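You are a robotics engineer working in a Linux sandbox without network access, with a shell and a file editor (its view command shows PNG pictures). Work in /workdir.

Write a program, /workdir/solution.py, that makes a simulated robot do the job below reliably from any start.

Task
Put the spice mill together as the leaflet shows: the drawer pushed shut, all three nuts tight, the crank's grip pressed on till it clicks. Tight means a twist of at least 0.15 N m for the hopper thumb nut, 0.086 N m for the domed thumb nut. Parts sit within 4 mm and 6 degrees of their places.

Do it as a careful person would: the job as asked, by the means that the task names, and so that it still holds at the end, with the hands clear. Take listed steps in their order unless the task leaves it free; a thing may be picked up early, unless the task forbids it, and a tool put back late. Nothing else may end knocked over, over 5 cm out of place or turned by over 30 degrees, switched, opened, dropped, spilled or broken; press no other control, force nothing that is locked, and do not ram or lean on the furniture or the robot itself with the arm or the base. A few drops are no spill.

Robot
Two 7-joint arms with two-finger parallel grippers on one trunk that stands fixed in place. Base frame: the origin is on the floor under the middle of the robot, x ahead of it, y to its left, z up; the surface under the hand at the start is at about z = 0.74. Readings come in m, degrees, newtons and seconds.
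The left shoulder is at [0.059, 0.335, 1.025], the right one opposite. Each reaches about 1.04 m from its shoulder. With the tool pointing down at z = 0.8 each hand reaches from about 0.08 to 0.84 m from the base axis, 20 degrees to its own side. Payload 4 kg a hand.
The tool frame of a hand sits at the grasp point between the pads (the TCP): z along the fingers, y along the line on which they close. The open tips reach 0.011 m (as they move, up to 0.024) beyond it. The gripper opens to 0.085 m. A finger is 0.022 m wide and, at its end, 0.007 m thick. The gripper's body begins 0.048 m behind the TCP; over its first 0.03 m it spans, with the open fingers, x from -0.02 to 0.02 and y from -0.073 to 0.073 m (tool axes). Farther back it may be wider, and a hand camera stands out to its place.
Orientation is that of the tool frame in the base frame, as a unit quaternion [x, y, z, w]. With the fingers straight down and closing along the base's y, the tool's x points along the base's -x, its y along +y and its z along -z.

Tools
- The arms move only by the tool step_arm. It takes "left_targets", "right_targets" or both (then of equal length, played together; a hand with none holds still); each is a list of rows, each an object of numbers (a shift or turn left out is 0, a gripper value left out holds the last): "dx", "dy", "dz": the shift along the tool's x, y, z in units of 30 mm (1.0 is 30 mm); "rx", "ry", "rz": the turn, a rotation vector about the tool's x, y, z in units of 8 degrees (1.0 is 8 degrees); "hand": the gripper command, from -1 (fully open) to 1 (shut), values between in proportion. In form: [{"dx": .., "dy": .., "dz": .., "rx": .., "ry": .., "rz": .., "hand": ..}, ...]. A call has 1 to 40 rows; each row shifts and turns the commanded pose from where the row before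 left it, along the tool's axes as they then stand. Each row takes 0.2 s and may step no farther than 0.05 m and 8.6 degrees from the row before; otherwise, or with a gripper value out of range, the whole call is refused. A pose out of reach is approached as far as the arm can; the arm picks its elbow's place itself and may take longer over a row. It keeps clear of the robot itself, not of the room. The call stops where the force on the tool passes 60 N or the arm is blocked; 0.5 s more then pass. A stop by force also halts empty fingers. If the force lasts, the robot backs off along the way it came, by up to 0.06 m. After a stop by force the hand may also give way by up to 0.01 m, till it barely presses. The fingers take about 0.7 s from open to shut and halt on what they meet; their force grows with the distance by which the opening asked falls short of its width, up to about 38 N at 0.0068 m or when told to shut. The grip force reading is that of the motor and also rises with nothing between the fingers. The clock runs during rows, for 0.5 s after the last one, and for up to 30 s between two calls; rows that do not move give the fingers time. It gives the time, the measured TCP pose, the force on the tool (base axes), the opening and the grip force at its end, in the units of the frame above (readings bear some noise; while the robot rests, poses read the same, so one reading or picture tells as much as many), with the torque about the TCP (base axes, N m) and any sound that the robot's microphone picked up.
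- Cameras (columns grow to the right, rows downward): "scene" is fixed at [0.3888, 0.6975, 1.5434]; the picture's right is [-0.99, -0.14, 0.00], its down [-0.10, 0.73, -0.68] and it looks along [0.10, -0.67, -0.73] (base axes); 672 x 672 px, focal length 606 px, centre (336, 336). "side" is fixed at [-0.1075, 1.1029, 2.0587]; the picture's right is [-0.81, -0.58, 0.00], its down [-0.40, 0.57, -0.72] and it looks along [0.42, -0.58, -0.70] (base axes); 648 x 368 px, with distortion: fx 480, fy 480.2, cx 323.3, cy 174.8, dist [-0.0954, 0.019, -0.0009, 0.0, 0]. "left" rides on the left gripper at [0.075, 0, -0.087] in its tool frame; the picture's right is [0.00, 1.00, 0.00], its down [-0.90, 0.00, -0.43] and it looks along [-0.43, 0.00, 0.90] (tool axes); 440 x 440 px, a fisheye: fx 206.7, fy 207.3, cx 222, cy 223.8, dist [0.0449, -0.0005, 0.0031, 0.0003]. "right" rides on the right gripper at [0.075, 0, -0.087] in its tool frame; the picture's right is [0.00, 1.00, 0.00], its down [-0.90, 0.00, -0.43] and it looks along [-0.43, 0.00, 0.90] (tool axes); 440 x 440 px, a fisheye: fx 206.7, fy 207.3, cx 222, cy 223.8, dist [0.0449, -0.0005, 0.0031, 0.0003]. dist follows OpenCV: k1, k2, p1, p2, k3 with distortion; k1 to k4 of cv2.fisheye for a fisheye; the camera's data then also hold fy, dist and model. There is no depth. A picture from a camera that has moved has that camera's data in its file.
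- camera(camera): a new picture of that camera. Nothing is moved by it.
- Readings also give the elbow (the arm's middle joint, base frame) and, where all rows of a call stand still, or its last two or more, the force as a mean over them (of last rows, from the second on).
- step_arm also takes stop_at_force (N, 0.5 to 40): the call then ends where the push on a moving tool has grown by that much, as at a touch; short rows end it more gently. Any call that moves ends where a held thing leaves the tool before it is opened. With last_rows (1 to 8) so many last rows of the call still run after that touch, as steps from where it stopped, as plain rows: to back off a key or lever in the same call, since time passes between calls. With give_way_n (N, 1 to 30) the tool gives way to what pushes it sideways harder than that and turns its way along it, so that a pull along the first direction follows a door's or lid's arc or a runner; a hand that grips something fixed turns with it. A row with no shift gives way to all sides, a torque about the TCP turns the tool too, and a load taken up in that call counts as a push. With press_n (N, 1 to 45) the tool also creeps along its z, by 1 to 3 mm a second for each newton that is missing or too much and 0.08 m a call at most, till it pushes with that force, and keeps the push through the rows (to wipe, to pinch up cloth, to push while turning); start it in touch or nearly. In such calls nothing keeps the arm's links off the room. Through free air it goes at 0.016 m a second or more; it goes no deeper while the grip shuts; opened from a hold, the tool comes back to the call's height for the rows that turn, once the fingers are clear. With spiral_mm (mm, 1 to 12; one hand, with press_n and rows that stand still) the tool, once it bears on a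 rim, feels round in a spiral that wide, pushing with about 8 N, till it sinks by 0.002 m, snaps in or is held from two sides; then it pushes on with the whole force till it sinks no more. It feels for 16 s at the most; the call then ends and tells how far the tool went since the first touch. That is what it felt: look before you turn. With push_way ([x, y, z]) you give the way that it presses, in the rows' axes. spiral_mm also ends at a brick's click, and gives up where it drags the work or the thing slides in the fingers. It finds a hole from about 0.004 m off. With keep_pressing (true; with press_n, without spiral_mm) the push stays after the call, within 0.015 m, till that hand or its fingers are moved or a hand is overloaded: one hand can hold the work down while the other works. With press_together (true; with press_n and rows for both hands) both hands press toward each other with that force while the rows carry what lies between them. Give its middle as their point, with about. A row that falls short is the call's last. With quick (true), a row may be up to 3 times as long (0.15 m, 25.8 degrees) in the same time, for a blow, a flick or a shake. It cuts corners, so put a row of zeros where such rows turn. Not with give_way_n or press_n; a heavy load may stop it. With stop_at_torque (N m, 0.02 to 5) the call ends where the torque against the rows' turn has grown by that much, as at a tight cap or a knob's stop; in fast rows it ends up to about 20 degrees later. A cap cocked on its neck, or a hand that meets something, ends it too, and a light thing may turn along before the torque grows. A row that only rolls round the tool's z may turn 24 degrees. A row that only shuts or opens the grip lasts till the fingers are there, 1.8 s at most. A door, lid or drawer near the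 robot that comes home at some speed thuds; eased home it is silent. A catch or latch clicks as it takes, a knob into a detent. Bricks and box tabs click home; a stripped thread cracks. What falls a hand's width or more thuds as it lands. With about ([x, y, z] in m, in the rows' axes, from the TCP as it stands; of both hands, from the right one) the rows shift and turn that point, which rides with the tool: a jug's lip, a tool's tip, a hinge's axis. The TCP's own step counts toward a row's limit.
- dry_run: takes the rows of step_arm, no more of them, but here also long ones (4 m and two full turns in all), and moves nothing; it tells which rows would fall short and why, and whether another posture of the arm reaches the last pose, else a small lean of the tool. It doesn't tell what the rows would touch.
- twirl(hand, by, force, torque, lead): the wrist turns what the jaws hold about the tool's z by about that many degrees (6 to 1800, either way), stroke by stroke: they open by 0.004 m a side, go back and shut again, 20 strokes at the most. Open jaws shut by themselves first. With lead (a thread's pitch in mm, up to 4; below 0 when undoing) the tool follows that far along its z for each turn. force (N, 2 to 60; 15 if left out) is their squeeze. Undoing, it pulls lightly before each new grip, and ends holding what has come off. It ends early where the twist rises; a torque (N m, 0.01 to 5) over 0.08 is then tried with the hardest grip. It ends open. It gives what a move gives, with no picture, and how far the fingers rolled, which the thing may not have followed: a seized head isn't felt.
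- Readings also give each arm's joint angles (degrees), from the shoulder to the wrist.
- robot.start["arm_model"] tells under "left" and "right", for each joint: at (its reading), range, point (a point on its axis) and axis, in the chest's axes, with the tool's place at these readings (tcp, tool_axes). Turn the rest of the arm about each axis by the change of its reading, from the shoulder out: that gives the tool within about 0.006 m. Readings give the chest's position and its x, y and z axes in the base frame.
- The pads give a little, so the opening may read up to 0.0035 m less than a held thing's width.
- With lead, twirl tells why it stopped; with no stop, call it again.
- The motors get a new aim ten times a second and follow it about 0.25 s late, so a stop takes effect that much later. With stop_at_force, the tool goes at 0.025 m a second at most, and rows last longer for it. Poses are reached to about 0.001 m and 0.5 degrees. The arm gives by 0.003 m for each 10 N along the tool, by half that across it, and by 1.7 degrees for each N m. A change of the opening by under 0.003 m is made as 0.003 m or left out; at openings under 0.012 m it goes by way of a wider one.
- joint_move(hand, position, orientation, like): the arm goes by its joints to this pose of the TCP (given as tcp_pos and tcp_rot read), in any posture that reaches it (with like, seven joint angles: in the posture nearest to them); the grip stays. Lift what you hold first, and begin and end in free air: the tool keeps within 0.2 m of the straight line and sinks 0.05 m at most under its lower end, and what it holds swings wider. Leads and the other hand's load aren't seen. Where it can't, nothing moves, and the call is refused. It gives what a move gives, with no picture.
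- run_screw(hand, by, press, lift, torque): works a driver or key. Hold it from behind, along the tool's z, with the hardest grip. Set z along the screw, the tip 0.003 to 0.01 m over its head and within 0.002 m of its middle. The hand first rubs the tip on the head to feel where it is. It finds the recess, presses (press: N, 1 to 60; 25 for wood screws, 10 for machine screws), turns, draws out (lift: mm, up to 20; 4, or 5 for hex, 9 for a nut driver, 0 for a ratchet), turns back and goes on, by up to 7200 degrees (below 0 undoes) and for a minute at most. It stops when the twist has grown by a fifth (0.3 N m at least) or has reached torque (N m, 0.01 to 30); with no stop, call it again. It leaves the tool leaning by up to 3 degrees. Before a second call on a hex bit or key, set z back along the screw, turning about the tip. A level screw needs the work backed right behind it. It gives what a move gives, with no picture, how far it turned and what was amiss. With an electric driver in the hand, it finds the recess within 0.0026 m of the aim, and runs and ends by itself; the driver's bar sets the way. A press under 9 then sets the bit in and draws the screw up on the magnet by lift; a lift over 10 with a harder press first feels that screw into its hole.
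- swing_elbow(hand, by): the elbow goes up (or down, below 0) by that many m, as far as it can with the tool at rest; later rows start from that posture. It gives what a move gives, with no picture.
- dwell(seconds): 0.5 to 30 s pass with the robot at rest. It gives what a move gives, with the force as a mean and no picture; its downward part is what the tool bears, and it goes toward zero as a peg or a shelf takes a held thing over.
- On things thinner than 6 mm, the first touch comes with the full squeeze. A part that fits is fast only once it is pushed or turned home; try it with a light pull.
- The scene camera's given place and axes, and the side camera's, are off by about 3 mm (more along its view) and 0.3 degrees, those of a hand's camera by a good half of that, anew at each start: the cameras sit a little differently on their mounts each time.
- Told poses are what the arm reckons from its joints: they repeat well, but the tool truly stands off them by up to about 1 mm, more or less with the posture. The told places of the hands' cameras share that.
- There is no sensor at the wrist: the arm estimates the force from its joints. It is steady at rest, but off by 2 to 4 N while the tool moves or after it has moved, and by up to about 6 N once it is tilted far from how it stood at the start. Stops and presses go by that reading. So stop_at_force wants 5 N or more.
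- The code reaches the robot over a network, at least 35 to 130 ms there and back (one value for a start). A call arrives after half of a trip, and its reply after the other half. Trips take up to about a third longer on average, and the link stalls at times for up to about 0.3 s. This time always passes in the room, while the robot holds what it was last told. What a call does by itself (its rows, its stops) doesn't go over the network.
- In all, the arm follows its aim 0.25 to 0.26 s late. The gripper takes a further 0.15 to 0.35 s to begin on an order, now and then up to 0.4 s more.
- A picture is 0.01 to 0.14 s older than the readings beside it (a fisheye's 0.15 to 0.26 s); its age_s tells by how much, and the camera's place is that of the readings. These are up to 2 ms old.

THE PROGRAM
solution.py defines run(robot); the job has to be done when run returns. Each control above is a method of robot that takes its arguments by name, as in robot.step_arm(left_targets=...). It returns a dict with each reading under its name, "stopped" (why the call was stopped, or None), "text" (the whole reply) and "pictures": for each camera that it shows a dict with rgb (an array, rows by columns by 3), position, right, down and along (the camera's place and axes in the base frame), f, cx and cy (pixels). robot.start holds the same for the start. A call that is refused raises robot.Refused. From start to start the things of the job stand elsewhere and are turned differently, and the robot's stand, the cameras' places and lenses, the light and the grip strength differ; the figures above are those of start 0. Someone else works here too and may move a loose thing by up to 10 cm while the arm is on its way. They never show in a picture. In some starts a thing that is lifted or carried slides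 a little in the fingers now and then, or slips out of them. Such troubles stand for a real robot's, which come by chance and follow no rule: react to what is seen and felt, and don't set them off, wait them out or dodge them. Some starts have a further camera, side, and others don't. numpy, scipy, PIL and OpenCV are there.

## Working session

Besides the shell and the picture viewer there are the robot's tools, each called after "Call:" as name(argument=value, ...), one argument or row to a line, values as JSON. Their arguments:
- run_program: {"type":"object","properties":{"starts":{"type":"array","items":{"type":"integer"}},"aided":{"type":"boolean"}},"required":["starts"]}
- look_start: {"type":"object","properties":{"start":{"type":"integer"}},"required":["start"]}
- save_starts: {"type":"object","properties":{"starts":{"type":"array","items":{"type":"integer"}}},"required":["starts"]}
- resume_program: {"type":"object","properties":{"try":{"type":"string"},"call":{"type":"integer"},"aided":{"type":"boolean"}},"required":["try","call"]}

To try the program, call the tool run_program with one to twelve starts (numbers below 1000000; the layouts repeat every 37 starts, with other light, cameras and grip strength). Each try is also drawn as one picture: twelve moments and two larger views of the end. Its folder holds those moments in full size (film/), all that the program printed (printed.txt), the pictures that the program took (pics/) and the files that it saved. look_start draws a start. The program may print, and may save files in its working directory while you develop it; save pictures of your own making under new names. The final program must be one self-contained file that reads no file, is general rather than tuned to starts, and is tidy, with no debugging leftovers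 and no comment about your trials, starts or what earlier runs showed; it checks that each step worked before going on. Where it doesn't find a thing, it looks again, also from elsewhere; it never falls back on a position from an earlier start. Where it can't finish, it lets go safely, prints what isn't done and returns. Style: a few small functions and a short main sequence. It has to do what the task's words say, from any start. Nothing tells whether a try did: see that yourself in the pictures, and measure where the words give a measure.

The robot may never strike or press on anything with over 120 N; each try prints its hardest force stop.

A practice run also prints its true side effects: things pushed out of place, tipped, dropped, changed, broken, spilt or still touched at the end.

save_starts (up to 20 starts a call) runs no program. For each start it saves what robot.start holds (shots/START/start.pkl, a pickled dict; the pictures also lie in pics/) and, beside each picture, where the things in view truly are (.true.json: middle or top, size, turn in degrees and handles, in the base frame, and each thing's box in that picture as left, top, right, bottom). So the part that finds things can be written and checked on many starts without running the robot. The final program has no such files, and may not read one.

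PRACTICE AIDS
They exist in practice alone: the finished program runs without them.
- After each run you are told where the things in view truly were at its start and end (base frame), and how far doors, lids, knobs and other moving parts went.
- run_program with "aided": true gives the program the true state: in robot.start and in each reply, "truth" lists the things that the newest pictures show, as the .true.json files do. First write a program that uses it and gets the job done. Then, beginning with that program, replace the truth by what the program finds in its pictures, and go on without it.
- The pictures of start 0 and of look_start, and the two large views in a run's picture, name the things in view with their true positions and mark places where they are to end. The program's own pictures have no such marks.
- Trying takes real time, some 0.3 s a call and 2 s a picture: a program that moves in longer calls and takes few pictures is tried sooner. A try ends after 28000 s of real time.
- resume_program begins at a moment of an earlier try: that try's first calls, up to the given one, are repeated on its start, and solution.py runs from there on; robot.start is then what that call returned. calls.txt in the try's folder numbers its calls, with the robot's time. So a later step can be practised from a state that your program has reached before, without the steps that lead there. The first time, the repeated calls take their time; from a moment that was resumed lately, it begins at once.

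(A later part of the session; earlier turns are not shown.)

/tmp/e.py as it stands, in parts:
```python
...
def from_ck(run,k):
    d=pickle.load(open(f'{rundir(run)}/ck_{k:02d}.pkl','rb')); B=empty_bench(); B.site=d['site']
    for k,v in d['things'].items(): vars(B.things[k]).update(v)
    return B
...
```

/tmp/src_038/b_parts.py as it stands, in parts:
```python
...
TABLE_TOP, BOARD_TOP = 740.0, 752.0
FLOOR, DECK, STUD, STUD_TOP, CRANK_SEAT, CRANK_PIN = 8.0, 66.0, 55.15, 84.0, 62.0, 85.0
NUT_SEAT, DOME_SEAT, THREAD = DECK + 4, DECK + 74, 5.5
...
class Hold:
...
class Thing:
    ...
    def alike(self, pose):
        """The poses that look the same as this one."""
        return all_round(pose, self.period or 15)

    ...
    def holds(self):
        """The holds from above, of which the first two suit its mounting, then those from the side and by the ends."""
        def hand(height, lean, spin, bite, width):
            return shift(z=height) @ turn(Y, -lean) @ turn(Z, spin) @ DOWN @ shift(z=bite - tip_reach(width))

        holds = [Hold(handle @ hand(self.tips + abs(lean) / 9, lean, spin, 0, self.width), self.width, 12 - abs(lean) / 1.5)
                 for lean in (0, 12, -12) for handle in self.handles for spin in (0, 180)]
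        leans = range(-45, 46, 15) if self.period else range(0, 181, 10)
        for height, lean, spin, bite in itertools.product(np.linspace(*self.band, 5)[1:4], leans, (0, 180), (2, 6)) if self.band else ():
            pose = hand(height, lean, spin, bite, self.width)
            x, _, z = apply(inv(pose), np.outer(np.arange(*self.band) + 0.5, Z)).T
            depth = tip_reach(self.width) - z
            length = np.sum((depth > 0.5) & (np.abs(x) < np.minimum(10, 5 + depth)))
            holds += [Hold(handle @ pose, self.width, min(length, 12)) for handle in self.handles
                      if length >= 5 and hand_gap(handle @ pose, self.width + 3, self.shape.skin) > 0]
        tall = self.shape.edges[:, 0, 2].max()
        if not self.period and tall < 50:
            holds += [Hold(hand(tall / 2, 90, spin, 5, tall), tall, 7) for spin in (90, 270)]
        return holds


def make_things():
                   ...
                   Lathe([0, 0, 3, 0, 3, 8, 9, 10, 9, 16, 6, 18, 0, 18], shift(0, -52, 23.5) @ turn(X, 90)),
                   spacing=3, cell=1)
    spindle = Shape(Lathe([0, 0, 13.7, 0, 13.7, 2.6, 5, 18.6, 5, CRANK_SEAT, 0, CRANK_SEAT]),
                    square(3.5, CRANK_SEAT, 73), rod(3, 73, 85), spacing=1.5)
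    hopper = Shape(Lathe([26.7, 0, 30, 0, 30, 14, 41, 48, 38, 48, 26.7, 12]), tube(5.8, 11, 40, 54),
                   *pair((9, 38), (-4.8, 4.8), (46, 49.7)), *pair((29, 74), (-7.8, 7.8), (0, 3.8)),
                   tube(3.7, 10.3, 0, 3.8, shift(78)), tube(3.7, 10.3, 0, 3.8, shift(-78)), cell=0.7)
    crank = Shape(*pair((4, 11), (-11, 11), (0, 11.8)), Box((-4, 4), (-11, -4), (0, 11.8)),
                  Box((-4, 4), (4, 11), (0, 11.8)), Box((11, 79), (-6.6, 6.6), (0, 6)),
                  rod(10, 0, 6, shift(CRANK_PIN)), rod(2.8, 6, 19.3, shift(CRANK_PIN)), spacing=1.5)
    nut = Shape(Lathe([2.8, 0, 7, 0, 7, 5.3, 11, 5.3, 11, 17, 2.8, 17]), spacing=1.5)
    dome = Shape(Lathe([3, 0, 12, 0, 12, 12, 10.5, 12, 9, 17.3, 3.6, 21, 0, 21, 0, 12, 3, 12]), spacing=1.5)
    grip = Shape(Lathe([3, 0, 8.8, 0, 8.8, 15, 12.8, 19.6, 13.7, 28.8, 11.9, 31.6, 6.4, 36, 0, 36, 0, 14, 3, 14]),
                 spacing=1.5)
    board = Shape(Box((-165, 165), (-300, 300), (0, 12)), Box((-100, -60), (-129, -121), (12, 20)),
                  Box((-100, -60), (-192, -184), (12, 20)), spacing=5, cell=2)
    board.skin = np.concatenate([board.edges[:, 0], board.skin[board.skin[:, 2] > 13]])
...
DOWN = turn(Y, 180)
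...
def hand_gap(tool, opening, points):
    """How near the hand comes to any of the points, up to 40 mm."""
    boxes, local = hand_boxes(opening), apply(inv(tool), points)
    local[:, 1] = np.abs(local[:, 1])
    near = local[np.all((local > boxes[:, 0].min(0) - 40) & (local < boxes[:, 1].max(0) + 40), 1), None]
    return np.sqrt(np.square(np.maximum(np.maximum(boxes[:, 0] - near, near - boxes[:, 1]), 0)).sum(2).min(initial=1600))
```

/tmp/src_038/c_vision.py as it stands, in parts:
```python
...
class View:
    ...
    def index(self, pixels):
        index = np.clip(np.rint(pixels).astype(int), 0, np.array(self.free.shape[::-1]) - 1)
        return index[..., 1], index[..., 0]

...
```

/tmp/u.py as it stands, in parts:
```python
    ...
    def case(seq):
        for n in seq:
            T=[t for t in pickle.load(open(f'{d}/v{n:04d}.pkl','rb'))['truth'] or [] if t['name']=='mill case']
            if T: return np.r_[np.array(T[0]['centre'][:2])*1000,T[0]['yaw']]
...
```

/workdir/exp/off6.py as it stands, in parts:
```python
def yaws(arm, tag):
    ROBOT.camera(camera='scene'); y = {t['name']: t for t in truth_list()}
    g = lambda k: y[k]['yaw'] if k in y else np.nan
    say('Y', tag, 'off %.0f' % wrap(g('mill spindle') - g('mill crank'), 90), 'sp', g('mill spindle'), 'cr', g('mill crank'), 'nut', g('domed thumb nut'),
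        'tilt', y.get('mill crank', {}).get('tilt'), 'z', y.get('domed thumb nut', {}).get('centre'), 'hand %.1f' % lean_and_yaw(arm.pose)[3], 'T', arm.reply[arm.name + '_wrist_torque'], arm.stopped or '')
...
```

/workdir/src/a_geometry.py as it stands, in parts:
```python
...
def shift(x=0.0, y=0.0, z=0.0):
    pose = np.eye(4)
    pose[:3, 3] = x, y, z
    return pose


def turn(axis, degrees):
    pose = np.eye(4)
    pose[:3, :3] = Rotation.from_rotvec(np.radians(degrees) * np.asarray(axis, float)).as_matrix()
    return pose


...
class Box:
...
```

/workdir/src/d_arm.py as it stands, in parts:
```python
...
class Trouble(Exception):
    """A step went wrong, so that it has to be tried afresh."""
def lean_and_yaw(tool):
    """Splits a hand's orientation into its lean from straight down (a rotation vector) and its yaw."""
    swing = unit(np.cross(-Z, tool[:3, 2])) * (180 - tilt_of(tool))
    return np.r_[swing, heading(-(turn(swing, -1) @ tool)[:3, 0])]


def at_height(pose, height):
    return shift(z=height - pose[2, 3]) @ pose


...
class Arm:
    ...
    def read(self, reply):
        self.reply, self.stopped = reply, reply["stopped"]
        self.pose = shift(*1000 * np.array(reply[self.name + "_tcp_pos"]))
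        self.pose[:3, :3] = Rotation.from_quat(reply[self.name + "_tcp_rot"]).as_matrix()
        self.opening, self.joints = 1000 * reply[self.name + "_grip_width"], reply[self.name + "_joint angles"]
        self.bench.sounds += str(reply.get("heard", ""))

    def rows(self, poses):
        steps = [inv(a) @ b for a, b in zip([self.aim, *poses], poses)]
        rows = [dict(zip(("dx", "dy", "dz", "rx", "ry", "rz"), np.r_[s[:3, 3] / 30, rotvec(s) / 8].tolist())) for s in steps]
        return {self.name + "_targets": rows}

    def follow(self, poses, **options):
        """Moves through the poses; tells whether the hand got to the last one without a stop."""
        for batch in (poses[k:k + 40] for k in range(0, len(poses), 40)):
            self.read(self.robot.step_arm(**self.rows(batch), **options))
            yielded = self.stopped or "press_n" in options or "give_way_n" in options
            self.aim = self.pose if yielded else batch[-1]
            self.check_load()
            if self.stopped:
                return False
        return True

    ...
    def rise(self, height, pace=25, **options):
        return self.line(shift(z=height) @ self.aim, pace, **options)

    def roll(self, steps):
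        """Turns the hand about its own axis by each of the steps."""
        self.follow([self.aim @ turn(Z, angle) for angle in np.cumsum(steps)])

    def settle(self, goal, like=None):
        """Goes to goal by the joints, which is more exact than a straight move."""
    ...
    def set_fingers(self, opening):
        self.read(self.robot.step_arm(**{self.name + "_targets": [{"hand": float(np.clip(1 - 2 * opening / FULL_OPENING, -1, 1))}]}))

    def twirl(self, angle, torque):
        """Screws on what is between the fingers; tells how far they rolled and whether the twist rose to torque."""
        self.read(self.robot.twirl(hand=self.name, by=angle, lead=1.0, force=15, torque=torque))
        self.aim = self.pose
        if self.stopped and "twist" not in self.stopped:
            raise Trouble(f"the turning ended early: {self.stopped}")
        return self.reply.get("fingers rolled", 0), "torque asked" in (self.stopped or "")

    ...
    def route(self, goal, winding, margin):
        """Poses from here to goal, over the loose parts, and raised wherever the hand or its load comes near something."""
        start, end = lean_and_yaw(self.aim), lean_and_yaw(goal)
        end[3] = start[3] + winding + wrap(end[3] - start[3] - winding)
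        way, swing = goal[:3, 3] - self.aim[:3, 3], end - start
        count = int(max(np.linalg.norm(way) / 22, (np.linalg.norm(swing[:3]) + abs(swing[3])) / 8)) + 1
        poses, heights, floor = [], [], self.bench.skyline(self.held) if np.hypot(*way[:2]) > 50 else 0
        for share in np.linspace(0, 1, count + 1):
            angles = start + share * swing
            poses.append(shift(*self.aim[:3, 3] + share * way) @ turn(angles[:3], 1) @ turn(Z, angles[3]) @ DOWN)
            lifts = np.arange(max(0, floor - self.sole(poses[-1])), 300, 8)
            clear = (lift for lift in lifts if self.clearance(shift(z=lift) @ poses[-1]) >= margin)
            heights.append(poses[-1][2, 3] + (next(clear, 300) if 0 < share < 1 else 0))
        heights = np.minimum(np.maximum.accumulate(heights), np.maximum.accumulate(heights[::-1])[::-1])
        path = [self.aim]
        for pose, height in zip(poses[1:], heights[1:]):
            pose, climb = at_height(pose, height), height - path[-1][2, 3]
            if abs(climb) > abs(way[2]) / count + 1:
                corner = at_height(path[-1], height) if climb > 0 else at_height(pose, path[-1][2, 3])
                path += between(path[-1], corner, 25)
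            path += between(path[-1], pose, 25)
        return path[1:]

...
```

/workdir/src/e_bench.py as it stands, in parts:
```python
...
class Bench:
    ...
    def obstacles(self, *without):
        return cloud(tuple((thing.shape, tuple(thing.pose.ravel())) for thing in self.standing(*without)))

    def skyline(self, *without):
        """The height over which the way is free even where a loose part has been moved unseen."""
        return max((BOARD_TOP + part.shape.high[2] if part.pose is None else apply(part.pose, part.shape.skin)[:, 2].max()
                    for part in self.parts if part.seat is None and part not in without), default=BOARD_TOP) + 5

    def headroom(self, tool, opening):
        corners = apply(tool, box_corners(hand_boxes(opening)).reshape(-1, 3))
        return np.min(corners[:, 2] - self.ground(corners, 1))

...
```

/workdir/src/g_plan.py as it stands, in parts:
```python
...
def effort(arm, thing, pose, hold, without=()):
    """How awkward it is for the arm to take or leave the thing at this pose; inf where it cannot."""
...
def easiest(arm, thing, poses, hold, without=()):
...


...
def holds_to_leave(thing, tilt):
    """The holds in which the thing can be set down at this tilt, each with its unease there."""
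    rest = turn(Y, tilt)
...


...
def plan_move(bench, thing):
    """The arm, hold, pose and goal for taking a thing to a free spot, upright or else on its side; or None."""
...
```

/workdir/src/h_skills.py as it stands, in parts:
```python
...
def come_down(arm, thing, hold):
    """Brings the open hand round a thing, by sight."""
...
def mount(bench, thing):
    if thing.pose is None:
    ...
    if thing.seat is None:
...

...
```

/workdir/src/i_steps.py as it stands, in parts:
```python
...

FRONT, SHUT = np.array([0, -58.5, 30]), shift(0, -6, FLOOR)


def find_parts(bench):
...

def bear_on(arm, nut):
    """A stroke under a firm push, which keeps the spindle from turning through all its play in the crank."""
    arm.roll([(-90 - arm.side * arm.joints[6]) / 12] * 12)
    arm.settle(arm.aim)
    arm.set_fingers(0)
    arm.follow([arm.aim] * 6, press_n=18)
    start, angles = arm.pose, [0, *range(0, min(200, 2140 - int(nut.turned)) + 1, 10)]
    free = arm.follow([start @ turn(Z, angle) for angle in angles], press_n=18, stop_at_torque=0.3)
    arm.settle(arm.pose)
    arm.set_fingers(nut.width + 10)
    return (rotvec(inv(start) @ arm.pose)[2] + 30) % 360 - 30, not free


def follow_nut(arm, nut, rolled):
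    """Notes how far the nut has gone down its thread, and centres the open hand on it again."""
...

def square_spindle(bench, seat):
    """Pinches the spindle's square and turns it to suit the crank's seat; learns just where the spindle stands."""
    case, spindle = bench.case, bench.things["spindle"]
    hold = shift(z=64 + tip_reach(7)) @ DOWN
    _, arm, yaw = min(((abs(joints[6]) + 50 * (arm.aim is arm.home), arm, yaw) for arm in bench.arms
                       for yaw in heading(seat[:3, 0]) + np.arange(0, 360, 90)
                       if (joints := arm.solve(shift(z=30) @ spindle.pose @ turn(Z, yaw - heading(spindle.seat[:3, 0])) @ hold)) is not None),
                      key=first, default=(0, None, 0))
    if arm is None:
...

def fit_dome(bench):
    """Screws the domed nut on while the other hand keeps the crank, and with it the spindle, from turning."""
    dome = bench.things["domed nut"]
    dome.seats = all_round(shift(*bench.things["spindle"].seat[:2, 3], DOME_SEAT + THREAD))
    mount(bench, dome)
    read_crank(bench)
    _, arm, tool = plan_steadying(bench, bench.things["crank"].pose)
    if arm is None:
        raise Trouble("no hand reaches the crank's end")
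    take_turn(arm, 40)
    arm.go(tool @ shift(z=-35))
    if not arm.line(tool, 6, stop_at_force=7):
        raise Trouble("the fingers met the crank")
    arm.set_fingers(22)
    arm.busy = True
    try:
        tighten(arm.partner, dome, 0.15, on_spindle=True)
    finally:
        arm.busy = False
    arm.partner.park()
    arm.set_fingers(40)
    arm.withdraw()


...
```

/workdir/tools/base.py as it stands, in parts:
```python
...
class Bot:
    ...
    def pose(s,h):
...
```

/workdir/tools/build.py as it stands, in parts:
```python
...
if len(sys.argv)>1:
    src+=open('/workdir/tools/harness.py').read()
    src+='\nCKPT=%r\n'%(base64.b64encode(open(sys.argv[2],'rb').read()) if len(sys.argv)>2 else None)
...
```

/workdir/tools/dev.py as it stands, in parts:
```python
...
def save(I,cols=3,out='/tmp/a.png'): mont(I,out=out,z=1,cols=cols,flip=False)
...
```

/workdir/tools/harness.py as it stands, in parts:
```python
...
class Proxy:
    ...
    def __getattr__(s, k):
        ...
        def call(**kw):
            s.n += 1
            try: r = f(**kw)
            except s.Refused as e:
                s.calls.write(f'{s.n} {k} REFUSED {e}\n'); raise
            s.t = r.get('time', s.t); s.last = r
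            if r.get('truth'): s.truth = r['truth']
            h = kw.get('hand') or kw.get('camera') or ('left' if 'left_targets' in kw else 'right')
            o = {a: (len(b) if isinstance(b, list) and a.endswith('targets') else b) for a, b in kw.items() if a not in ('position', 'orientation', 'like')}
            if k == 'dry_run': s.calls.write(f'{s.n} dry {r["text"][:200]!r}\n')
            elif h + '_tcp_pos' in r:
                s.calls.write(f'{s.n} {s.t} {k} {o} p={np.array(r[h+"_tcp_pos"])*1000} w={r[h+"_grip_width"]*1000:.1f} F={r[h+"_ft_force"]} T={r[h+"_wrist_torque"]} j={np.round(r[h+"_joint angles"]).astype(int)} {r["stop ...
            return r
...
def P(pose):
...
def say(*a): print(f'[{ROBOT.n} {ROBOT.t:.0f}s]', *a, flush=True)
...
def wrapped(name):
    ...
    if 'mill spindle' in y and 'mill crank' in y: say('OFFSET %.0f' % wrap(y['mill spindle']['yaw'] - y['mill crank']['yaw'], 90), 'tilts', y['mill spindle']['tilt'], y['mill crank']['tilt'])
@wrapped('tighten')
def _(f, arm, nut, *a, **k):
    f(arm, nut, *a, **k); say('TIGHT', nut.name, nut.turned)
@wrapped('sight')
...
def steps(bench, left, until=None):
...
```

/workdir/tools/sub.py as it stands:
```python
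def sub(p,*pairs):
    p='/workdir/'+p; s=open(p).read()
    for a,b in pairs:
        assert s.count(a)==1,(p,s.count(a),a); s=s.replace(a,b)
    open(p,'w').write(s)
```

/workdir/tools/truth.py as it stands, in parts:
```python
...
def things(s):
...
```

```bash
cd /workdir; PYTHONPATH=tools python3 - <<'EOF'
from sub import sub
sub('tools/harness.py',("w={r[h+\"_grip_width\"]*1000:.1f} F=","w={r[h+\"_grip_width\"]*1000:.1f} G={r[h+\"_gripper_force\"]} F="))
EOF
sed -n 1,4p exp/off6.py > exp/off7.py; cat >> exp/off7.py <<'EOF'
def tighten(arm, nut, torque, on_spindle=False):
    _, nut.pose = easiest(arm, nut, nut.alike(nut.pose), nut.holds[0])
    come_down(arm, nut, nut.holds[0]); cage = arm.partner
    def tw(by, t, tag):
        if by > 0: r = arm.twirl(by, t)
        else: arm.read(ROBOT.twirl(hand=arm.name, by=by, lead=-1.0, force=15, torque=0.4)); arm.aim = arm.pose; r = arm.reply.get('fingers rolled', 0), arm.stopped
        follow_nut(arm, nut, r[0]); yaws(arm, '%s %s n=%d cageF %s G %s w %.1f' % (tag, r, nut.turned, arm.reply[cage.name + '_ft_force'], arm.reply[cage.name + '_gripper_force'], 1000 * arm.reply[cage.name + '_grip_width']))
    arm.set_fingers(nut.width - 3)
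    arm.follow([arm.aim @ turn(Z, 6 * k) for k in range(6)], press_n=4)
    for by in (580, 580, 580): tw(by, 0.136, 'run')
    for w in (18.5, 16.5):
        cage.set_fingers(25); cage.set_fingers(w)
        tw(200, 0.136, 'F%s' % w); tw(380, 0.136, 'F%s' % w)
        cage.set_fingers(23)
        tw(580, 0.136, 'final'); tw(-450, 0, 'undo')
    tw(580, 0.136, 'plain')
    arm.roll([(60 - arm.side * arm.joints[6]) / 12] * 12); arm.settle(arm.aim)
    arm.set_fingers(0); t0 = arm.aim
    for a in (50, 100, 150):
        arm.roll([-10] * 5); yaws(arm, 'back %d' % a)
    arm.follow([arm.aim] * 6, press_n=10); yaws(arm, 'pressed z %.1f' % arm.pose[2, 3])
    for k in range(3):
        arm.follow([arm.aim] * 2 + [arm.aim @ turn(Z, a) for a in range(11, 45, 11)], press_n=10); yaws(arm, 'fwd z %.1f' % arm.pose[2, 3])
    arm.settle(arm.pose); arm.set_fingers(nut.width + 10); follow_nut(arm, nut, -18)
    tw(580, 0.136, 'final'); tw(580, 0.136, 'final')
    arm.rise(50, 10)
def main(bench, left):
    fit_dome(bench)
EOF
./b off7 runs/044_start118/ck_10.pkl; grep checkpoint runs/044_start118/log.txt | tail -4
```

```text
[522 1582s] checkpoint 10
[597 1885s] checkpoint 11
[663 1978s] checkpoint 12
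[668 1987s] checkpoint 13Traceback (most recent call last):
  File "/workdir/tools/build.py", line 8, in <module>
    open('/workdir/solution.py','w').write(src); compile(src,'s','exec'); print(len(src.splitlines()),'lines')
                                                 ~~~~~~~^^^^^^^^^^^^^^^^
  File "s", line 1996
    say('Y', tag, 'off %.0f' % wrap(g('mill spindle') - g('mill crank'), 90), 'sp', g('mill spindle'), 'cr', g('mill crank'), 'nut', g('domed thumb nut'),
       ^
SyntaxError: '(' was never closed
```

```bash
cd /workdir; (sed -n 1,5p exp/off6.py; tail -n +5 exp/off7.py) > /tmp/o.py; mv /tmp/o.py exp/off7.py; sed -n 1,8p exp/off7.py | cut -c1-100; ./b off7 runs/044_start118/ck_10.pkl
```

```text
def yaws(arm, tag):
    ROBOT.camera(camera='scene'); y = {t['name']: t for t in truth_list()}
    g = lambda k: y[k]['yaw'] if k in y else np.nan
    say('Y', tag, 'off %.0f' % wrap(g('mill spindle') - g('mill crank'), 90), 'sp', g('mill spindle'
        'tilt', y.get('mill crank', {}).get('tilt'), 'z', y.get('domed thumb nut', {}).get('centre')
def tighten(arm, nut, torque, on_spindle=False):
    _, nut.pose = easiest(arm, nut, nut.alike(nut.pose), nut.holds[0])
    come_down(arm, nut, nut.holds[0]); cage = arm.partner
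2025 lines
```

Call:
resume_program(
  try="044_start118",
  call=522,
  aided=true,
)

```text
start 118: the program ran to its end; ended at 2077 s after 125 calls; force stops 0; side effects: none; picture: runs/046_start118/film.png
truly, at the start (base frame, m): mill case middle [0.58, -0.017, 0.794], turned -95.0 degrees; mill drawer middle [0.472, 0.16, 0.774], turned 11.0 degrees; grinding ring middle [0.626, 0.269, 0.76], turned -149.0 degrees; mill spindle middle [0.774, 0.052, 0.749], turned -106.0 degrees; hopper middle [0.626, -0.301, 0.779], turned 64.0 degrees; mill crank middle [0.451, -0.174, 0.77], turned -95.0 degrees; hopper thumb nut middle [0.424, -0.345, 0.748], turned 90.0 degrees; hopper thumb nut middle [0.703, -0.056, 0.76], turned 123.0 degrees; domed thumb nut middle [0.469, -0.025, 0.762], turned 11.0 degrees; crank grip middle [0.369, -0.268, 0.765], turned -104.0 degrees; grey work board middle [0.545, -0.014, 0.75], turned -95.0 degrees
truly, at the end (base frame, m): mill case middle [0.578, -0.014, 0.794], turned -99.0 degrees; mill drawer middle [0.564, -0.012, 0.782], turned -99.0 degrees; grinding ring middle [0.578, -0.014, 0.826], turned 172.0 degrees; mill spindle middle [0.578, -0.014, 0.861], turned -149.0 degrees; hopper middle [0.578, -0.014, 0.845], turned 126.0 degrees; mill crank middle [0.596, -0.052, 0.89], turned -65.0 degrees; hopper thumb nut middle [0.624, -0.077, 0.831], turned 71.0 degrees; hopper thumb nut middle [0.532, 0.048, 0.831], turned 131.0 degrees; domed thumb nut middle [0.578, -0.014, 0.902], turned -2.0 degrees; crank grip middle [0.37, -0.269, 0.764], turned -69.0 degrees; grey work board middle [0.545, -0.014, 0.75], turned -95.0 degrees; leaflet middle [0.894, -0.132, 0.873], turned -97.0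 degrees
```

```bash
cd /workdir; grep -E " Y |CRASH|Error|TROUBLE" runs/046_start118/log.txt | sed 's/ hand .*//' | cut -c1-200
```

```text
[575 1722s] Y run (580.0, False) n=580 cageF [1.6, -2.1, -0.1] G 0.1 w 22.4 off -4 sp -160.0 cr -66.0 nut 153.0 tilt 1 z [0.577, -0.014, 0.907]
[578 1760s] Y run (580.0, False) n=1160 cageF [1.5, -2.3, 0.0] G 0.1 w 22.4 off -5 sp -161.0 cr -66.0 nut -64.0 tilt 1 z [0.578, -0.013, 0.905]
[581 1816s] Y run (580.0, False) n=1740 cageF [1.3, -2.3, 0.3] G 0.0 w 22.4 off -2 sp -158.0 cr -66.0 nut 84.0 tilt 3 z [0.577, -0.014, 0.904]
[586 1839s] Y F18.5 (200.0, False) n=1940 cageF [1.8, -3.4, 0.9] G 2.2 w 19.9 off -2 sp -158.0 cr -66.0 nut -113.0 tilt 4 z [0.578, -0.015, 0.903]
[589 1869s] Y F18.5 (211.0, True) n=2151 cageF [1.1, -3.0, -0.4] G 2.7 w 19.9 off -2 sp -157.0 cr -65.0 nut 8.0 tilt 2 z [0.577, -0.015, 0.903]
[593 1884s] Y final (2.0, True) n=2153 cageF [1.3, -2.2, -0.8] G 0.1 w 23.4 off -2 sp -157.0 cr -65.0 nut 1.0 tilt 0 z [0.578, -0.013, 0.902]
[596 1896s] Y undo (-250.0, 'it has come off its thread and is still held') n=1903 cageF [2.0, -1.3, -0.7] G 0.1 w 23.4 off 5 sp -149.0 cr -64.0 nut -111.0 tilt 2 z [0.578, -0.015, 0.903]
[601 1909s] Y F16.5 (200.0, False) n=2103 cageF [1.9, -0.8, -0.6] G 5.2 w 19.9 off -5 sp -160.0 cr -65.0 nut 49.0 tilt 2 z [0.578, -0.015, 0.903]
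[604 1925s] Y F16.5 (37.0, True) n=2140 cageF [1.9, -1.1, 0.8] G 6.2 w 19.9 off -5 sp -160.0 cr -65.0 nut 5.0 tilt 2 z [0.577, -0.015, 0.903]
[608 1939s] Y final (2.0, True) n=2142 cageF [1.2, -1.9, 0.4] G 0.2 w 23.1 off -5 sp -159.0 cr -64.0 nut -4.0 tilt 0 z [0.578, -0.014, 0.902]
[611 1984s] Y undo (-450.0, None) n=1692 cageF [1.3, -2.0, 0.4] G 0.7 w 23.1 off 3 sp -150.0 cr -63.0 nut 83.0 tilt 2 z [0.577, -0.014, 0.904]
[614 2017s] Y plain (402.0, True) n=2094 cageF [0.9, -1.8, 0.7] G 0.0 w 23.1 off -6 sp -163.0 cr -67.0 nut 9.0 tilt 0 z [0.578, -0.014, 0.902]
[619 2024s] Y back 50 off -6 sp -160.0 cr -64.0 nut 46.0 tilt 1 z [0.577, -0.015, 0.903]
[621 2025s] Y back 100 off -2 sp -156.0 cr -64.0 nut 96.0 tilt 1 z [0.578, -0.015, 0.903]
[623 2027s] Y back 150 off 5 sp -149.0 cr -64.0 nut 146.0 tilt 1 z [0.578, -0.014, 0.903]
[625 2029s] Y pressed z 918.5 off 5 sp -149.0 cr -64.0 nut 146.0 tilt 1 z [0.578, -0.015, 0.903]
[627 2031s] Y fwd z 918.0 off 5 sp -150.0 cr -65.0 nut 103.0 tilt 1 z [0.579, -0.015, 0.903]
[629 2034s] Y fwd z 917.9 off 5 sp -152.0 cr -67.0 nut 59.0 tilt 1 z [0.579, -0.015, 0.902]
[631 2036s] Y fwd z 917.1 off 5 sp -152.0 cr -67.0 nut 16.0 tilt 0 z [0.579, -0.015, 0.902]
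[637 2051s] Y final (2.0, True) n=2078 cageF [0.1, -1.8, -0.5] G 0.1 w 23.1 off 6 sp -149.0 cr -65.0 nut 7.0 tilt 0 z [0.579, -0.014, 0.902]
[640 2064s] Y final (2.0, True) n=2080 cageF [0.7, -2.1, -0.7] G 0.1 w 23.1 off 5 sp -149.0 cr -64.0 nut -2.0 tilt 0 z [0.578, -0.014, 0.902]
```

```bash
cd /workdir; awk '$1>=146 && $1<=166' runs/044_start127/calllog.txt | sed "s/_targets//" | cut -c1-230; grep -E "^\[(1[3-9][0-9]|2[0-9][0-9]|3[0-9][0-9]|4[0-9][0-9]|5[0-9][0-9]|6[0-4][0-9]) " runs/044_start127/log.txt | grep -vE "confirm|sheet" | cut -c1-190
```

```text
146 291.6 step_arm {'left': 5, 'stop_at_force': 7} p=[734.4 134.7 838.9] w=66.3 F=[-1.2, 1.4, -0.4] T=[-0.14, -0.04, -0.02] j=[ 16  68   1  28  -1  84 -52]  
147 292.4 joint_move {'hand': 'left'} p=[734.9 134.7 839.7] w=66.3 F=[-1.3, 1.6, -0.4] T=[-0.21, -0.08, -0.03] j=[ 16  68   1  28  -1  84 -52]  
148 294.2 step_arm {'left': 1} p=[734.6 135.  839.8] w=52.0 F=[-1.6, 1.9, -0.7] T=[-0.26, -0.21, -0.12] j=[ 16  68   1  28  -1  84 -52]  
150 296.2 step_arm {'left': 4} p=[734.8 135.2 853.8] w=52.0 F=[-0.5, 0.3, -4.7] T=[0.03, 0.04, -0.05] j=[ 16  68   1  26  -1  86 -52]  
152 dry 'every row is in reach'
153 298.7 step_arm {'left': 19} p=[735.1 134.4 917. ] w=0.0 F=[0.1, 1.2, 0.9] T=[-0.24, 0.24, -0.02] j=[ 16  68   1  13  -1  98 -52] stopped in row 4 (left hand): the held thing left the tool; the commanded pose is now the measure
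154 299.9 step_arm {'left': 1} p=[735.  134.3 917.2] w=9.9 F=[0.1, 1.3, 1.0] T=[-0.21, 0.17, -0.21] j=[ 16  69   1  12  -1  99 -52]  
155 301.3 step_arm {'left': 4} p=[733.5 134.7 943. ] w=9.9 F=[-1.6, 2.2, -1.8] T=[-0.35, -0.09, 0.07] j=[ 16  71   2   1  -1 107 -52]  [('left hand out of reach, approached as far as the arm can', 'row 3 (row 3: joint 4 at its end
156 302.9 step_arm {'left': 1} p=[733.5 134.8 943.2] w=85.3 F=[-1.6, 2.3, -2.0] T=[-0.35, -0.1, 0.04] j=[ 16  71   2   1  -1 107 -52]  
157 dry 'every row is in reach'
158 307.2 step_arm {'left': 16} p=[586.6 422.4 890.4] w=85.3 F=[-0.9, -0.6, 0.5] T=[0.26, 0.0, -0.08] j=[-25  41 -27  81  19  62  86]  
159 308.0 step_arm {'left': 1} p=[586.6 422.4 890.4] w=85.3 F=[-0.8, -0.7, 0.3] T=[0.25, 0.01, -0.09] j=[-25  41 -26  81  19  62  86]  
160 309.6 step_arm {'left': 5} p=[586.  422.3 930.4] w=85.3 F=[-1.8, 2.7, 0.4] T=[-0.36, -0.14, -0.06] j=[-26  39 -27  78  18  67  87]  
161 310.4 step_arm {'left': 1} p=[586.  422.4 930.7] w=85.3 F=[-1.7, 2.8, 0.4] T=[-0.38, -0.13, -0.05] j=[-26  38 -27  78  18  68  87]  
162 dry 'every row is in reach'
163 311.9 step_arm {'left': 4} p=[531.8 378.2 905. ] w=85.3 F=[-0.9, 1.5, -0.6] T=[-0.21, -0.18, -0.04] j=[-24  34 -28  92  18  59  80]  
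164 312.8 joint_move {'hand': 'left'} p=[530.4 378.5 904.5] w=85.3 F=[-0.2, 0.8, -0.8] T=[-0.22, -0.02, -0.03] j=[-24  33 -28  93  18  58  80]  
166 dry 'every row is in reach'
[134 260s] openness 0.89
[134 260s] plan_site [594.6  53.5 752. ] yaw 157.6 tilt 0.0 [] 5s
[134 260s] pick case left [734.3 134.6 752. ] yaw -84.0 tilt 0.0
[149 294s] in hand case [-0.1  0.1 -0. ] [ 0. -0.  0.] support 0.74 334 w 52.0 
[151 296s] in hand case [-0.   0.  -0.3] [-0. -0.  0.] support 0.76 334 w 52.0 
[153 299s] TROUBLE the case slipped out of the fingers ['place_case', 'put_down', 'go', 'follow', 'check_load']
[158 307s] TROUBLE the left hand did not get to its goal: None ['survey', 'tour_board', 'tour', 'go']
[198 348s] search case [735.7 130.7 752. ] yaw -84.7 tilt 0.0 0.80  
[198 348s] search second nut [419.   93.5 751.3] yaw 154.3 tilt 89.4 to 154 0.59  [array([419. ,  93.5, 751.3]), array([419. ,  93.5, 751.3])]
[231 432s] closer second nut [419.4  94.5 750.6] yaw -23.4 tilt 90.1 to 155 0.52 
[237 456s] openness 0.94
[237 456s] plan_site [594.8  53.3 752. ] yaw 157.6 tilt 0.0 [] 6s
[237 456s] pick case left [735.1 130.9 752. ] yaw -84.3 tilt 0.0
[252 489s] in hand case [-0.3  0.1  0. ] [ 0. -0.  0.] support 0.76 334 w 52.0 
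[254 491s] in hand case [-0.   0.  -0.1] [-0. -0.  0.] support 0.75 332 w 52.0 
[256 494s] TROUBLE the case slipped out of the fingers ['place_case', 'put_down', 'go', 'follow', 'check_load']
[261 502s] TROUBLE the left hand did not get to its goal: None ['survey', 'tour_board', 'tour', 'go']
[301 542s] search case [723.1 131.2 752. ] yaw -81.2 tilt 0.0 0.85  
[301 542s] search second nut [418.4  93.9 751.2] yaw 155.9 tilt 89.0 to 156 0.54  [array([418.4,  93.9, 751.2]), array([418.4,  93.9, 751.3]), array([375.7,  -6.9, 740. ])]
[351 659s] closer second nut [419.   94.7 750.6] yaw 159.0 tilt 89.5 to 158 0.49 
[357 683s] openness 0.96
[357 683s] plan_site [579.6  56.  752. ] yaw 157.5 tilt 0.0 [] 6s
[357 683s] pick case left [723.  131.2 752. ] yaw -80.8 tilt 0.0
[372 717s] in hand case [-0.2 -0.1 -0. ] [ 0. -0.  0.] support 0.75 333 w 52.0 
[374 719s] in hand case [-0.   0.  -0.3] [ 0. -0.  0.] support 0.76 331 w 52.0 
[376 724s] TROUBLE the case slipped out of the fingers ['place_case', 'put_down', 'go', 'follow', 'check_load']
[416 768s] search case [667.6 103.7 752. ] yaw -126.9 tilt 0.0 0.70  
[416 768s] search second nut [419.1  93.7 751.2] yaw 155.7 tilt 89.3 to 156 0.58  [array([419.1,  93.7, 751.2]), array([419.2,  93.8, 751.2])]
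[449 850s] closer second nut [419.2  94.2 750.4] yaw -25.8 tilt 90.3 to 155 0.51 
[456 871s] openness 0.58
[462 882s] openness 0.16
[462 882s] plan_site [594.9  53.7 752. ] yaw 157.6 tilt 0.0 [] 4s
[462 882s] pick case left [667.2 104.7 752. ] yaw -126.8 tilt 0.0
[477 911s] in hand case [-0.1  0.1 -0. ] [-0.  0.  0.] support 0.74 336 w 52.0 
[479 913s] in hand case [ 0.  -0.  -0.3] [-0.  0.  0.] support 0.77 334 w 52.0 
[482 918s] TROUBLE the case slipped out of the fingers ['place_case', 'put_down', 'go', 'follow', 'check_load']
[522 963s] search case [595.   54.1 752. ] yaw -22.0 tilt 0.0 0.65  
[522 963s] search second nut [418.9  93.6 751.6] yaw 154.3 tilt 89.0 to 154 0.54  [array([418.9,  93.6, 751.6]), array([419. ,  93.7, 751.6])]
[555 1042s] closer second nut [419.2  94.3 750.6] yaw -26.9 tilt 90.1 to 155 0.47 
[561 1054s] openness 0.17
[570 1071s] openness 0.67
[570 1071s] plan_site stay [] 4s
[570 1071s] checkpoint 02
[570 1071s] STEP slide the drawer in
[570 1071s] pick drawer left [597.9 322.9 752. ] yaw 118.4 tilt 0.0
[581 1090s] in hand drawer [-0.3 -0.1  0. ] [0. 0. 0.] support 0.67 275 w 4.7 
[583 1092s] in hand drawer [ 0.  -0.   0.3] [0.  0.1 0. ] support 0.70 276 w 4.7 
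[588 1100s] in hand drawer [ 0.1  0.  -0.1] [0.  0.1 0. ] support 0.73 276 w 4.7 
[590 1102s] in hand drawer [ 0. -0.  0.] [ 0.  0. -0.] support 0.74 277 w 4.7 
[593 1106s] in hand drawer [-0.1 -0.   0.8] [ 0.  -0.1 -0. ] support 0.59 277 w 4.7 
[595 1109s] in hand drawer [ 0.   0.  -0.4] [0. 0. 0.] support 0.44 277 w 4.7 
[597 1112s] in hand drawer [-0.  -0.   1.1] [ 0. -0. -0.] support 0.28 286 w 5.2 
[599 1117s] checkpoint 03
[599 1117s] STEP push the drawer shut
[604 1125s] drawer out 41 
[616 1146s] drawer out 0 
[616 1146s] checkpoint 04
[616 1146s] STEP set the grinding ring in
[616 1146s] plan_move ring right from [783.5 -67.4 740. ] yaw 0.1 tilt 0.0 to [ 588.8 -109.7  752. ] yaw 40.0 tilt 0.0 leans 10 10 w 42 3s
[616 1146s] pick ring right [783.5 -67.4 740. ] yaw 0.1 tilt 0.0
[631 1179s] TROUBLE the fingers did not close on the ring ['mount', 'fetch', 'set_aside', 'pick']
```

```bash
cd /workdir; for d in runs/0{28,38,44}_*; do echo "${d#runs/}: case picks $(grep -c 'pick case' $d/log.txt); slips: $(grep -o 'TROUBLE the .* slipped' $d/log.txt | sed 's/TROUBLE the //; s/ slipped//' | tr '\n' ',')"; done | paste - - ; for n in 256 376 482; do awk -v n=$n '$1>=n-3 && $1<=n' runs/044_start127/calllog.txt | sed "s/_targets//" | cut -c1-200; done
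```

```text
028_start1: case picks 1; slips: 	028_start2: case picks 1; slips: crank,crank,crank,grip,
028_start27: case picks 0; slips: 	028_start3: case picks 1; slips: ring,
028_start30: case picks 1; slips: 	028_start35: case picks 0; slips: 
028_start4: case picks 0; slips: second nut,	028_start5: case picks 1; slips: 
038_start100: case picks 1; slips: 	038_start103: case picks 1; slips: second nut,
038_start105: case picks 2; slips: case,drawer,	038_start107: case picks 1; slips: second nut,
038_start74: case picks 1; slips: 	038_start76: case picks 1; slips: 
038_start77: case picks 1; slips: 	038_start82: case picks 1; slips: ring,spindle,domed nut,domed nut,
038_start90: case picks 1; slips: 	038_start91: case picks 1; slips: 
038_start95: case picks 1; slips: 	038_start98: case picks 0; slips: 
044_start111: case picks 1; slips: 	044_start112: case picks 1; slips: 
044_start113: case picks 1; slips: domed nut,	044_start115: case picks 0; slips: 
044_start116: case picks 1; slips: 	044_start117: case picks 1; slips: 
044_start118: case picks 0; slips: 	044_start120: case picks 0; slips: 
044_start121: case picks 1; slips: 	044_start127: case picks 4; slips: case,case,case,case,
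044_start128: case picks 1; slips: 	044_start130: case picks 1; slips: 
253 491.0 step_arm {'left': 4} p=[735.9 131.4 854. ] w=52.0 F=[0.2, 2.0, -6.0] T=[-0.44, 0.1, 0.01] j=[ 16  68   0  24   0  87 -52]  
255 dry 'every row is in reach'
256 493.6 step_arm {'left': 19} p=[734.1 130.7 928.5] w=0.0 F=[-1.1, 0.5, -1.0] T=[0.06, -0.17, -0.11] j=[ 16  71   0   5   0 104 -50] stopped in row 5 (left hand): the held thing left the tool; the c
373 719.4 step_arm {'left': 4} p=[723.7 131.5 853.6] w=52.0 F=[0.3, 1.4, -5.0] T=[-0.18, -0.02, -0.17] j=[ 15  65  -5  32   4  83 -56]  
375 dry 'every row is in reach'
376 723.8 step_arm {'left': 19} p=[653.4  94.4 929. ] w=0.0 F=[-1.7, 1.1, 1.4] T=[-0.15, -0.31, -0.22] j=[ 17  52 -14  47  11  82  -6] stopped in row 11 (left hand): the held thing left the tool; the 
480 dry 'every row is in reach'
481 917.4 step_arm {'left': 14} p=[595.5  54.2 929.6] w=51.5 F=[0.0, 2.0, -2.3] T=[-0.24, 0.0, -0.11] j=[ 17  48 -24  59  18  76  14]  
482 918.1 step_arm {'left': 4, 'stop_at_force': 10} p=[595.4  53.1 925.6] w=38.5 F=[-0.2, 0.1, -0.1] T=[-0.12, -0.02, -0.02] j=[ 17  48 -24  60  18  75  15] stopped in row 1 (left hand): the held thin
```

```bash
cd /workdir; cp -r src /tmp/src_044; PYTHONPATH=tools python3 - <<'EOF'
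from sub import sub
s=open('src/i_steps.py').read()
a=s.index('def bear_on'); b=s.index('def square_spindle')
s=s[:a]+'''def turn_nut(arm, nut, angle, torque):
    """Screws the nut on till the twist rises to torque, and centres the open hand on it again; tells whether it rose."""
    rolled, risen = arm.twirl(angle, torque)
    nut.turned += rolled
    nut.seat = shift(z=-min(THREAD, nut.turned / 360)) @ nut.seats[0]
    nut.pose = at_height(nut.pose, (arm.bench.case.pose @ nut.seat)[2, 3])
    arm.settle(shift(*(nut.pose @ nut.holds[0].pose)[:3, 3]) @ turn(Z, lean_and_yaw(arm.pose)[3]) @ DOWN)
    return risen


def run_down(arm, nut):
    """Starts a nut on its thread under a light push, and turns it till it bears."""
    _, nut.pose = easiest(arm, nut, nut.alike(nut.pose), nut.holds[0])
    come_down(arm, nut, nut.holds[0])
    arm.set_fingers(nut.width - 3)
    arm.follow([arm.aim @ turn(Z, 6 * k) for k in range(6)], press_n=4)
    if not any(turn_nut(arm, nut, 580, 0.12) and nut.turned > 300 * THREAD for _ in range(8)):
        raise Trouble(f"the {nut.name} did not go down its thread")


def tighten(arm, nut, needed):
    """Twists a nut well over what is needed, as far as the grip holds, and checks that it turns no more."""
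    turn_nut(arm, nut, 45, needed + 0.05)
    for margin in (0.025, 0.025, 0.01, 0.01):
        before = nut.turned
        if turn_nut(arm, nut, 25, needed + margin) and nut.turned < before + 10:
            arm.rise(50, 10)
            return
    raise Trouble(f"the {nut.name} did not get tight")


def fit_nut(bench, nut):
    mount(bench, nut)
    arm = min(bench.arms, key=lambda arm: easiest(arm, nut, nut.alike(nut.pose), nut.holds[0])[0] + (arm.aim is arm.home))
    run_down(arm, nut)
    tighten(arm, nut, HOPPER_NUT_TWIST)


'''+s[b:]
open('src/i_steps.py','w').write(s)
sub('src/i_steps.py',
('FRONT, SHUT = np.array([0, -58.5, 30]), shift(0, -6, FLOOR)\n','FRONT, SHUT = np.array([0, -58.5, 30]), shift(0, -6, FLOOR)\nHOPPER_NUT_TWIST, DOMED_NUT_TWIST = 0.15, 0.086\n'),
('''def fit_dome(bench):''','''def centre_square(arm, nut):
    """Easing the nut takes the spindle to the middle of its play in the crank; a push holds it there as the nut goes home."""
    arm.roll((60 - arm.side * arm.joints[6]) / 12, 12)
    arm.settle(arm.aim)
    arm.set_fingers(0)
    arm.roll(-10, 12)
    arm.follow([arm.aim @ turn(Z, max(0, angle)) for angle in range(-50, 91, 10)], press_n=10)
    arm.settle(arm.pose)
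    arm.set_fingers(nut.width + 10)


def fit_dome(bench):'''),
('''        tighten(arm.partner, dome, 0.15, on_spindle=True)
''','''        run_down(arm.partner, dome)
        centre_square(arm.partner, dome)
        tighten(arm.partner, dome, DOMED_NUT_TWIST)
'''))
sub('src/d_arm.py',
('''    def roll(self, steps):
        """Turns the hand about its own axis by each of the steps."""
        self.follow([self.aim @ turn(Z, angle) for angle in np.cumsum(steps)])
''','''    def roll(self, step, count):
        """Turns the hand about its own axis."""
        self.follow([self.aim @ turn(Z, step * (k + 1)) for k in range(count)])
'''),
('''yielded = self.stopped or "press_n" in options or "give_way_n" in options''','''yielded = self.stopped or "press_n" in options or "out of reach" in self.reply["text"]'''),
('''        """Poses from here to goal, over the loose parts, and raised wherever the hand or its load comes near something."""
''','''        """Poses from here to goal, raised wherever the hand or its load comes near something, and on a long way over
        all loose parts. The case is heavy and offers little hold, so it stays low."""
'''),
('''        poses, heights, floor = [], [], self.bench.skyline(self.held) if np.hypot(*way[:2]) > 50 else 0
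''','''        high = np.hypot(*way[:2]) > 50 and self.held is not self.bench.case
        poses, heights, floor = [], [], high * self.bench.skyline(self.held)
'''))
EOF
grep -n "give_way" src/*.py; grep -n -B1 -A12 "board = Shape" src/b_parts.py; grep -n "out of reach" runs/044_*/calllog.txt | cut -c1-60 | head
```

```text
111-                 spacing=1.5)
112:    board = Shape(Box((-165, 165), (-300, 300), (0, 12)), Box((-100, -60), (-129, -121), (12, 20)),
113-                  Box((-100, -60), (-192, -184), (12, 20)), spacing=5, cell=2)
114-    board.skin = np.concatenate([board.edges[:, 0], board.skin[board.skin[:, 2] > 13]])
115-    leaflet = Shape(Box((0, 4), (-210, 210), (0, 326)), spacing=6, cell=2)
116-    walls = shift(0, -49.5), shift(0, 49.5), shift(43.5) @ turn(Z, 90), shift(-43.5) @ turn(Z, 90)
117-    studs = [all_round(shift(side * STUD, side * STUD, NUT_SEAT + THREAD)) for side in (1, -1)]
118-    deck, top = all_round(shift(z=DECK)), all_round(shift(z=DOME_SEAT + THREAD))
119-    things = [Thing("board", board), Thing("leaflet", leaflet),
120-              Thing("case", case, WALNUT, 70, 360, (0,), 52, DECK + 0.7, handles=all_round(np.eye(4), 30)[:6]),
121-              Thing("drawer", drawer, BEECH, 46, 360, (0,), 5, 34, (22, 44), [shift(0, -130, FLOOR)], handles=walls),
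122-              Thing("hopper", hopper, BRASS, 41, 180, (0,), 22, 39, (40, 54), deck[3::12], 46),
123-              Thing("grip", grip, BEECH, 14, 0, (0, 80, 138, 180), 27, 16, (20, 31), top, 12.5),
124-              Thing("domed nut", dome, BRASS, 12, 0, (0, 90, 120, 150), 24, 3, (0, 12), top, 6.5),
runs/044_start127/calllog.txt:126:155 301.3 step_arm {'left_
runs/044_start127/calllog.txt:210:258 495.9 step_arm {'left_
```

```bash
cd /workdir; PYTHONPATH=tools python3 - <<'EOF'
from sub import sub
sub('src/b_parts.py',
('''            holds += [Hold(hand(tall / 2, 90, spin, 5, tall), tall, 7) for spin in (90, 270)]
''','''            holds += [Hold(hand(tall / 2, 90, spin, 5, tall), tall, 7) for spin in (90, 270)]
        if self.name == "crank":
            holds += [Hold(shift(CRANK_PIN / 2) @ hand(1, 0, spin, 0, CRANK_ARM), CRANK_ARM, 6) for spin in (0, 180)]
'''),
('FLOOR, DECK, STUD, STUD_TOP, CRANK_SEAT, CRANK_PIN = 8.0, 66.0, 55.15, 84.0, 62.0, 85.0','FLOOR, DECK, STUD, STUD_TOP, CRANK_SEAT, CRANK_PIN, CRANK_ARM = 8.0, 66.0, 55.15, 84.0, 62.0, 85.0, 13.2'),
('Box((11, 79), (-6.6, 6.6), (0, 6))','Box((11, 79), (-CRANK_ARM / 2, CRANK_ARM / 2), (0, 6))'),
('then those from the side and by the ends."""','then those from the side and elsewhere."""'))
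sub('tools/harness.py',("""@wrapped('tighten')
def _(f, arm, nut, *a, **k):
    f(arm, nut, *a, **k); say('TIGHT', nut.name, nut.turned)""","""@wrapped('tighten')
def _(f, arm, nut, *a, **k):
    f(arm, nut, *a, **k); say('TIGHT', nut.name, round(nut.turned))"""))
EOF
cat /tmp/e.py; sed -n 1,30p tools/dev.py
```

```text
import sys; sys.path.insert(0,'/workdir/tools')
from plans import *
from top import top
def from_ck(run,k):
    d=pickle.load(open(f'{rundir(run)}/ck_{k:02d}.pkl','rb')); B=empty_bench(); B.site=d['site']
    for k,v in d['things'].items(): vars(B.things[k]).update(v)
    return B
if __name__=='__main__':
  I=[]
  for s in (74,76,90,91):
    B=from_ck(f'038_start{s}',3); I.append(top(B,s)); out=-B.things['drawer'].seat[1,3]-6
    def pusher(out, side): return (B.case.pose @ shift(0, -76 - out, 29) @ turn(X, 20) @ turn(Z, 90 * side) @ DOWN @ shift(11 * side, 0, -18))
    print(s,P(B.case.pose),'out',round(out))
    for side in (1,-1): print('  side',side,'clear %.1f'%B.clearance(pusher(out+12,side),0),[(a.name,[round(a.stretch(apply(pusher(y,side),-WRIST*Z))) for y in (out+12,-3)],[a.solve(pusher(y,side)) is not None for y in (out+12,-3)]) for a in B.arms])
  save(I,cols=2)
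import sys,pickle,glob,os,time,json
sys.path.insert(0,'/workdir/tools')
from mont import mont
from truth import things
DBG=[]
for f in sorted(glob.glob('/workdir/src/?_*.py')): exec(compile(open(f).read(),f,'exec'))
np.set_printoptions(precision=2,suppress=True,linewidth=200)
def rundir(run): return run if run.startswith('/') else sorted(glob.glob(f'/workdir/runs/*{run}'))[-1]
def vload(run,n,mount=None):
    d=pickle.load(open(n if isinstance(n,str) else f'{rundir(run)}/v{n:04d}.pkl','rb')); p=dict(d['pic'],rgb=cv2.imdecode(d['png'],1))
    v=View(p,d['tool']@(d['mount'] if mount is None else mount),d['tool'],d['opening']); v.raw=p['rgb']; v.d=d; return v
def vlist(run): return [int(os.path.basename(f)[1:5]) for f in sorted(glob.glob(rundir(run)+'/v0*.pkl')+glob.glob(rundir(run)+'/v1*.pkl'))]
def overlay(v,items,half=None,size=480,gamma=0.7,centre=None,label=None):
    pts=[v.project(apply(p,v.edges(s,p,[(s2,p2) for s2,p2 in items if p2 is not p])[:,0])) for s,p in items]
    a=np.vstack(pts+[np.zeros((0,2))]); c=((a.min(0)+a.max(0))/2 if len(a) else np.array([220,220])) if centre is None else np.array(centre)
    half=half or ((a.max(0)-a.min(0)).max()/2+6 if len(a) else 220); z=size/2/half
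    M=np.array([[-z,0,size/2+z*c[0]],[0,-z,size/2+z*c[1]]])
    im=cv2.warpAffine((255*(v.raw[:,:,::-1]/255.)**gamma).astype(np.uint8),M,(size,size),flags=cv2.INTER_CUBIC)
    for u in a@M[:,:2].T+M[:,2]: cv2.circle(im,(int(round(u[0]*8)),int(round(u[1]*8))),7,(0,0,255),-1,cv2.LINE_AA,3)
    if label is not None: cv2.putText(im,str(label),(4,16),0,0.5,(0,255,255),1)
    return im
def save(I,cols=3,out='/tmp/a.png'): mont(I,out=out,z=1,cols=cols,flip=False)
def rect(v,T,ur,vr,z=5,grid=10,gamma=0.6):
    a=np.arange(ur[0],ur[1],1/z); b=np.arange(vr[1],vr[0],-1/z)
    uv=v.project(apply(T,np.stack(np.broadcast_arrays(a[None],b[:,None],0),-1))).astype(np.float32)
    im=cv2.remap(v.raw[:,:,::-1].copy(),uv[...,0],uv[...,1],cv2.INTER_CUBIC)
    im=(255*(im/255.)**gamma).astype(np.uint8); g=im.copy()
    for x in np.arange(np.ceil(ur[0]/grid),ur[1]/grid):
        i=int(round((x*grid-ur[0])*z)); cv2.line(g,(i,0),(i,len(b)),(255,255,0),1); cv2.putText(im,str(int(x*grid)),(i-8,10),0,0.35,(0,0,255),1)
    for x in np.arange(np.ceil(vr[0]/grid),vr[1]/grid):
```

```bash
cd /workdir; cat > /tmp/t1.py <<'EOF'
import sys; sys.path.insert(0,'/tmp')
from e import *
B=from_ck('044_start112',9); c=B.things['crank']
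r=plan_move(B,c); print(r and (r[0].name,r[1].width,P(r[3])))
EOF
OMP_NUM_THREADS=1 python3 /tmp/t1.py; ./b full
```

```text
None
2005 lines
```

```bash
cd /workdir; cat >> /tmp/t1.py <<'EOF'
print(P(c.pose),P(B.case.pose))
for h in c.holds[-2:]:
    tool=c.pose@h.pose; pts=B.obstacles(c,B.board).data
    print(B.headroom(tool,h.width),B.headroom(tool,h.width+14),[hand_gap(shift(z=z)@tool,h.width+14,pts) for z in (0,25,50)],[effort(a,c,c.pose,h) for a in B.arms], h in holds_to_leave(c,0))
save([top(B,'')],cols=1)
EOF
OMP_NUM_THREADS=1 python3 /tmp/t1.py
```

```text
None
[445.88  24.14 760.  ] yaw -89.9 tilt 0.0 [525.83  94.71 752.  ] yaw 118.5 tilt 0.0
9.003176183609526 9.508947262493734 [np.float64(0.0), np.float64(13.092773622457091), np.float64(26.052950166462853)] [inf, inf] True
9.003176183609526 9.508947262493734 [np.float64(0.0), np.float64(13.092773622457093), np.float64(26.052950166462853)] [inf, inf] True
```

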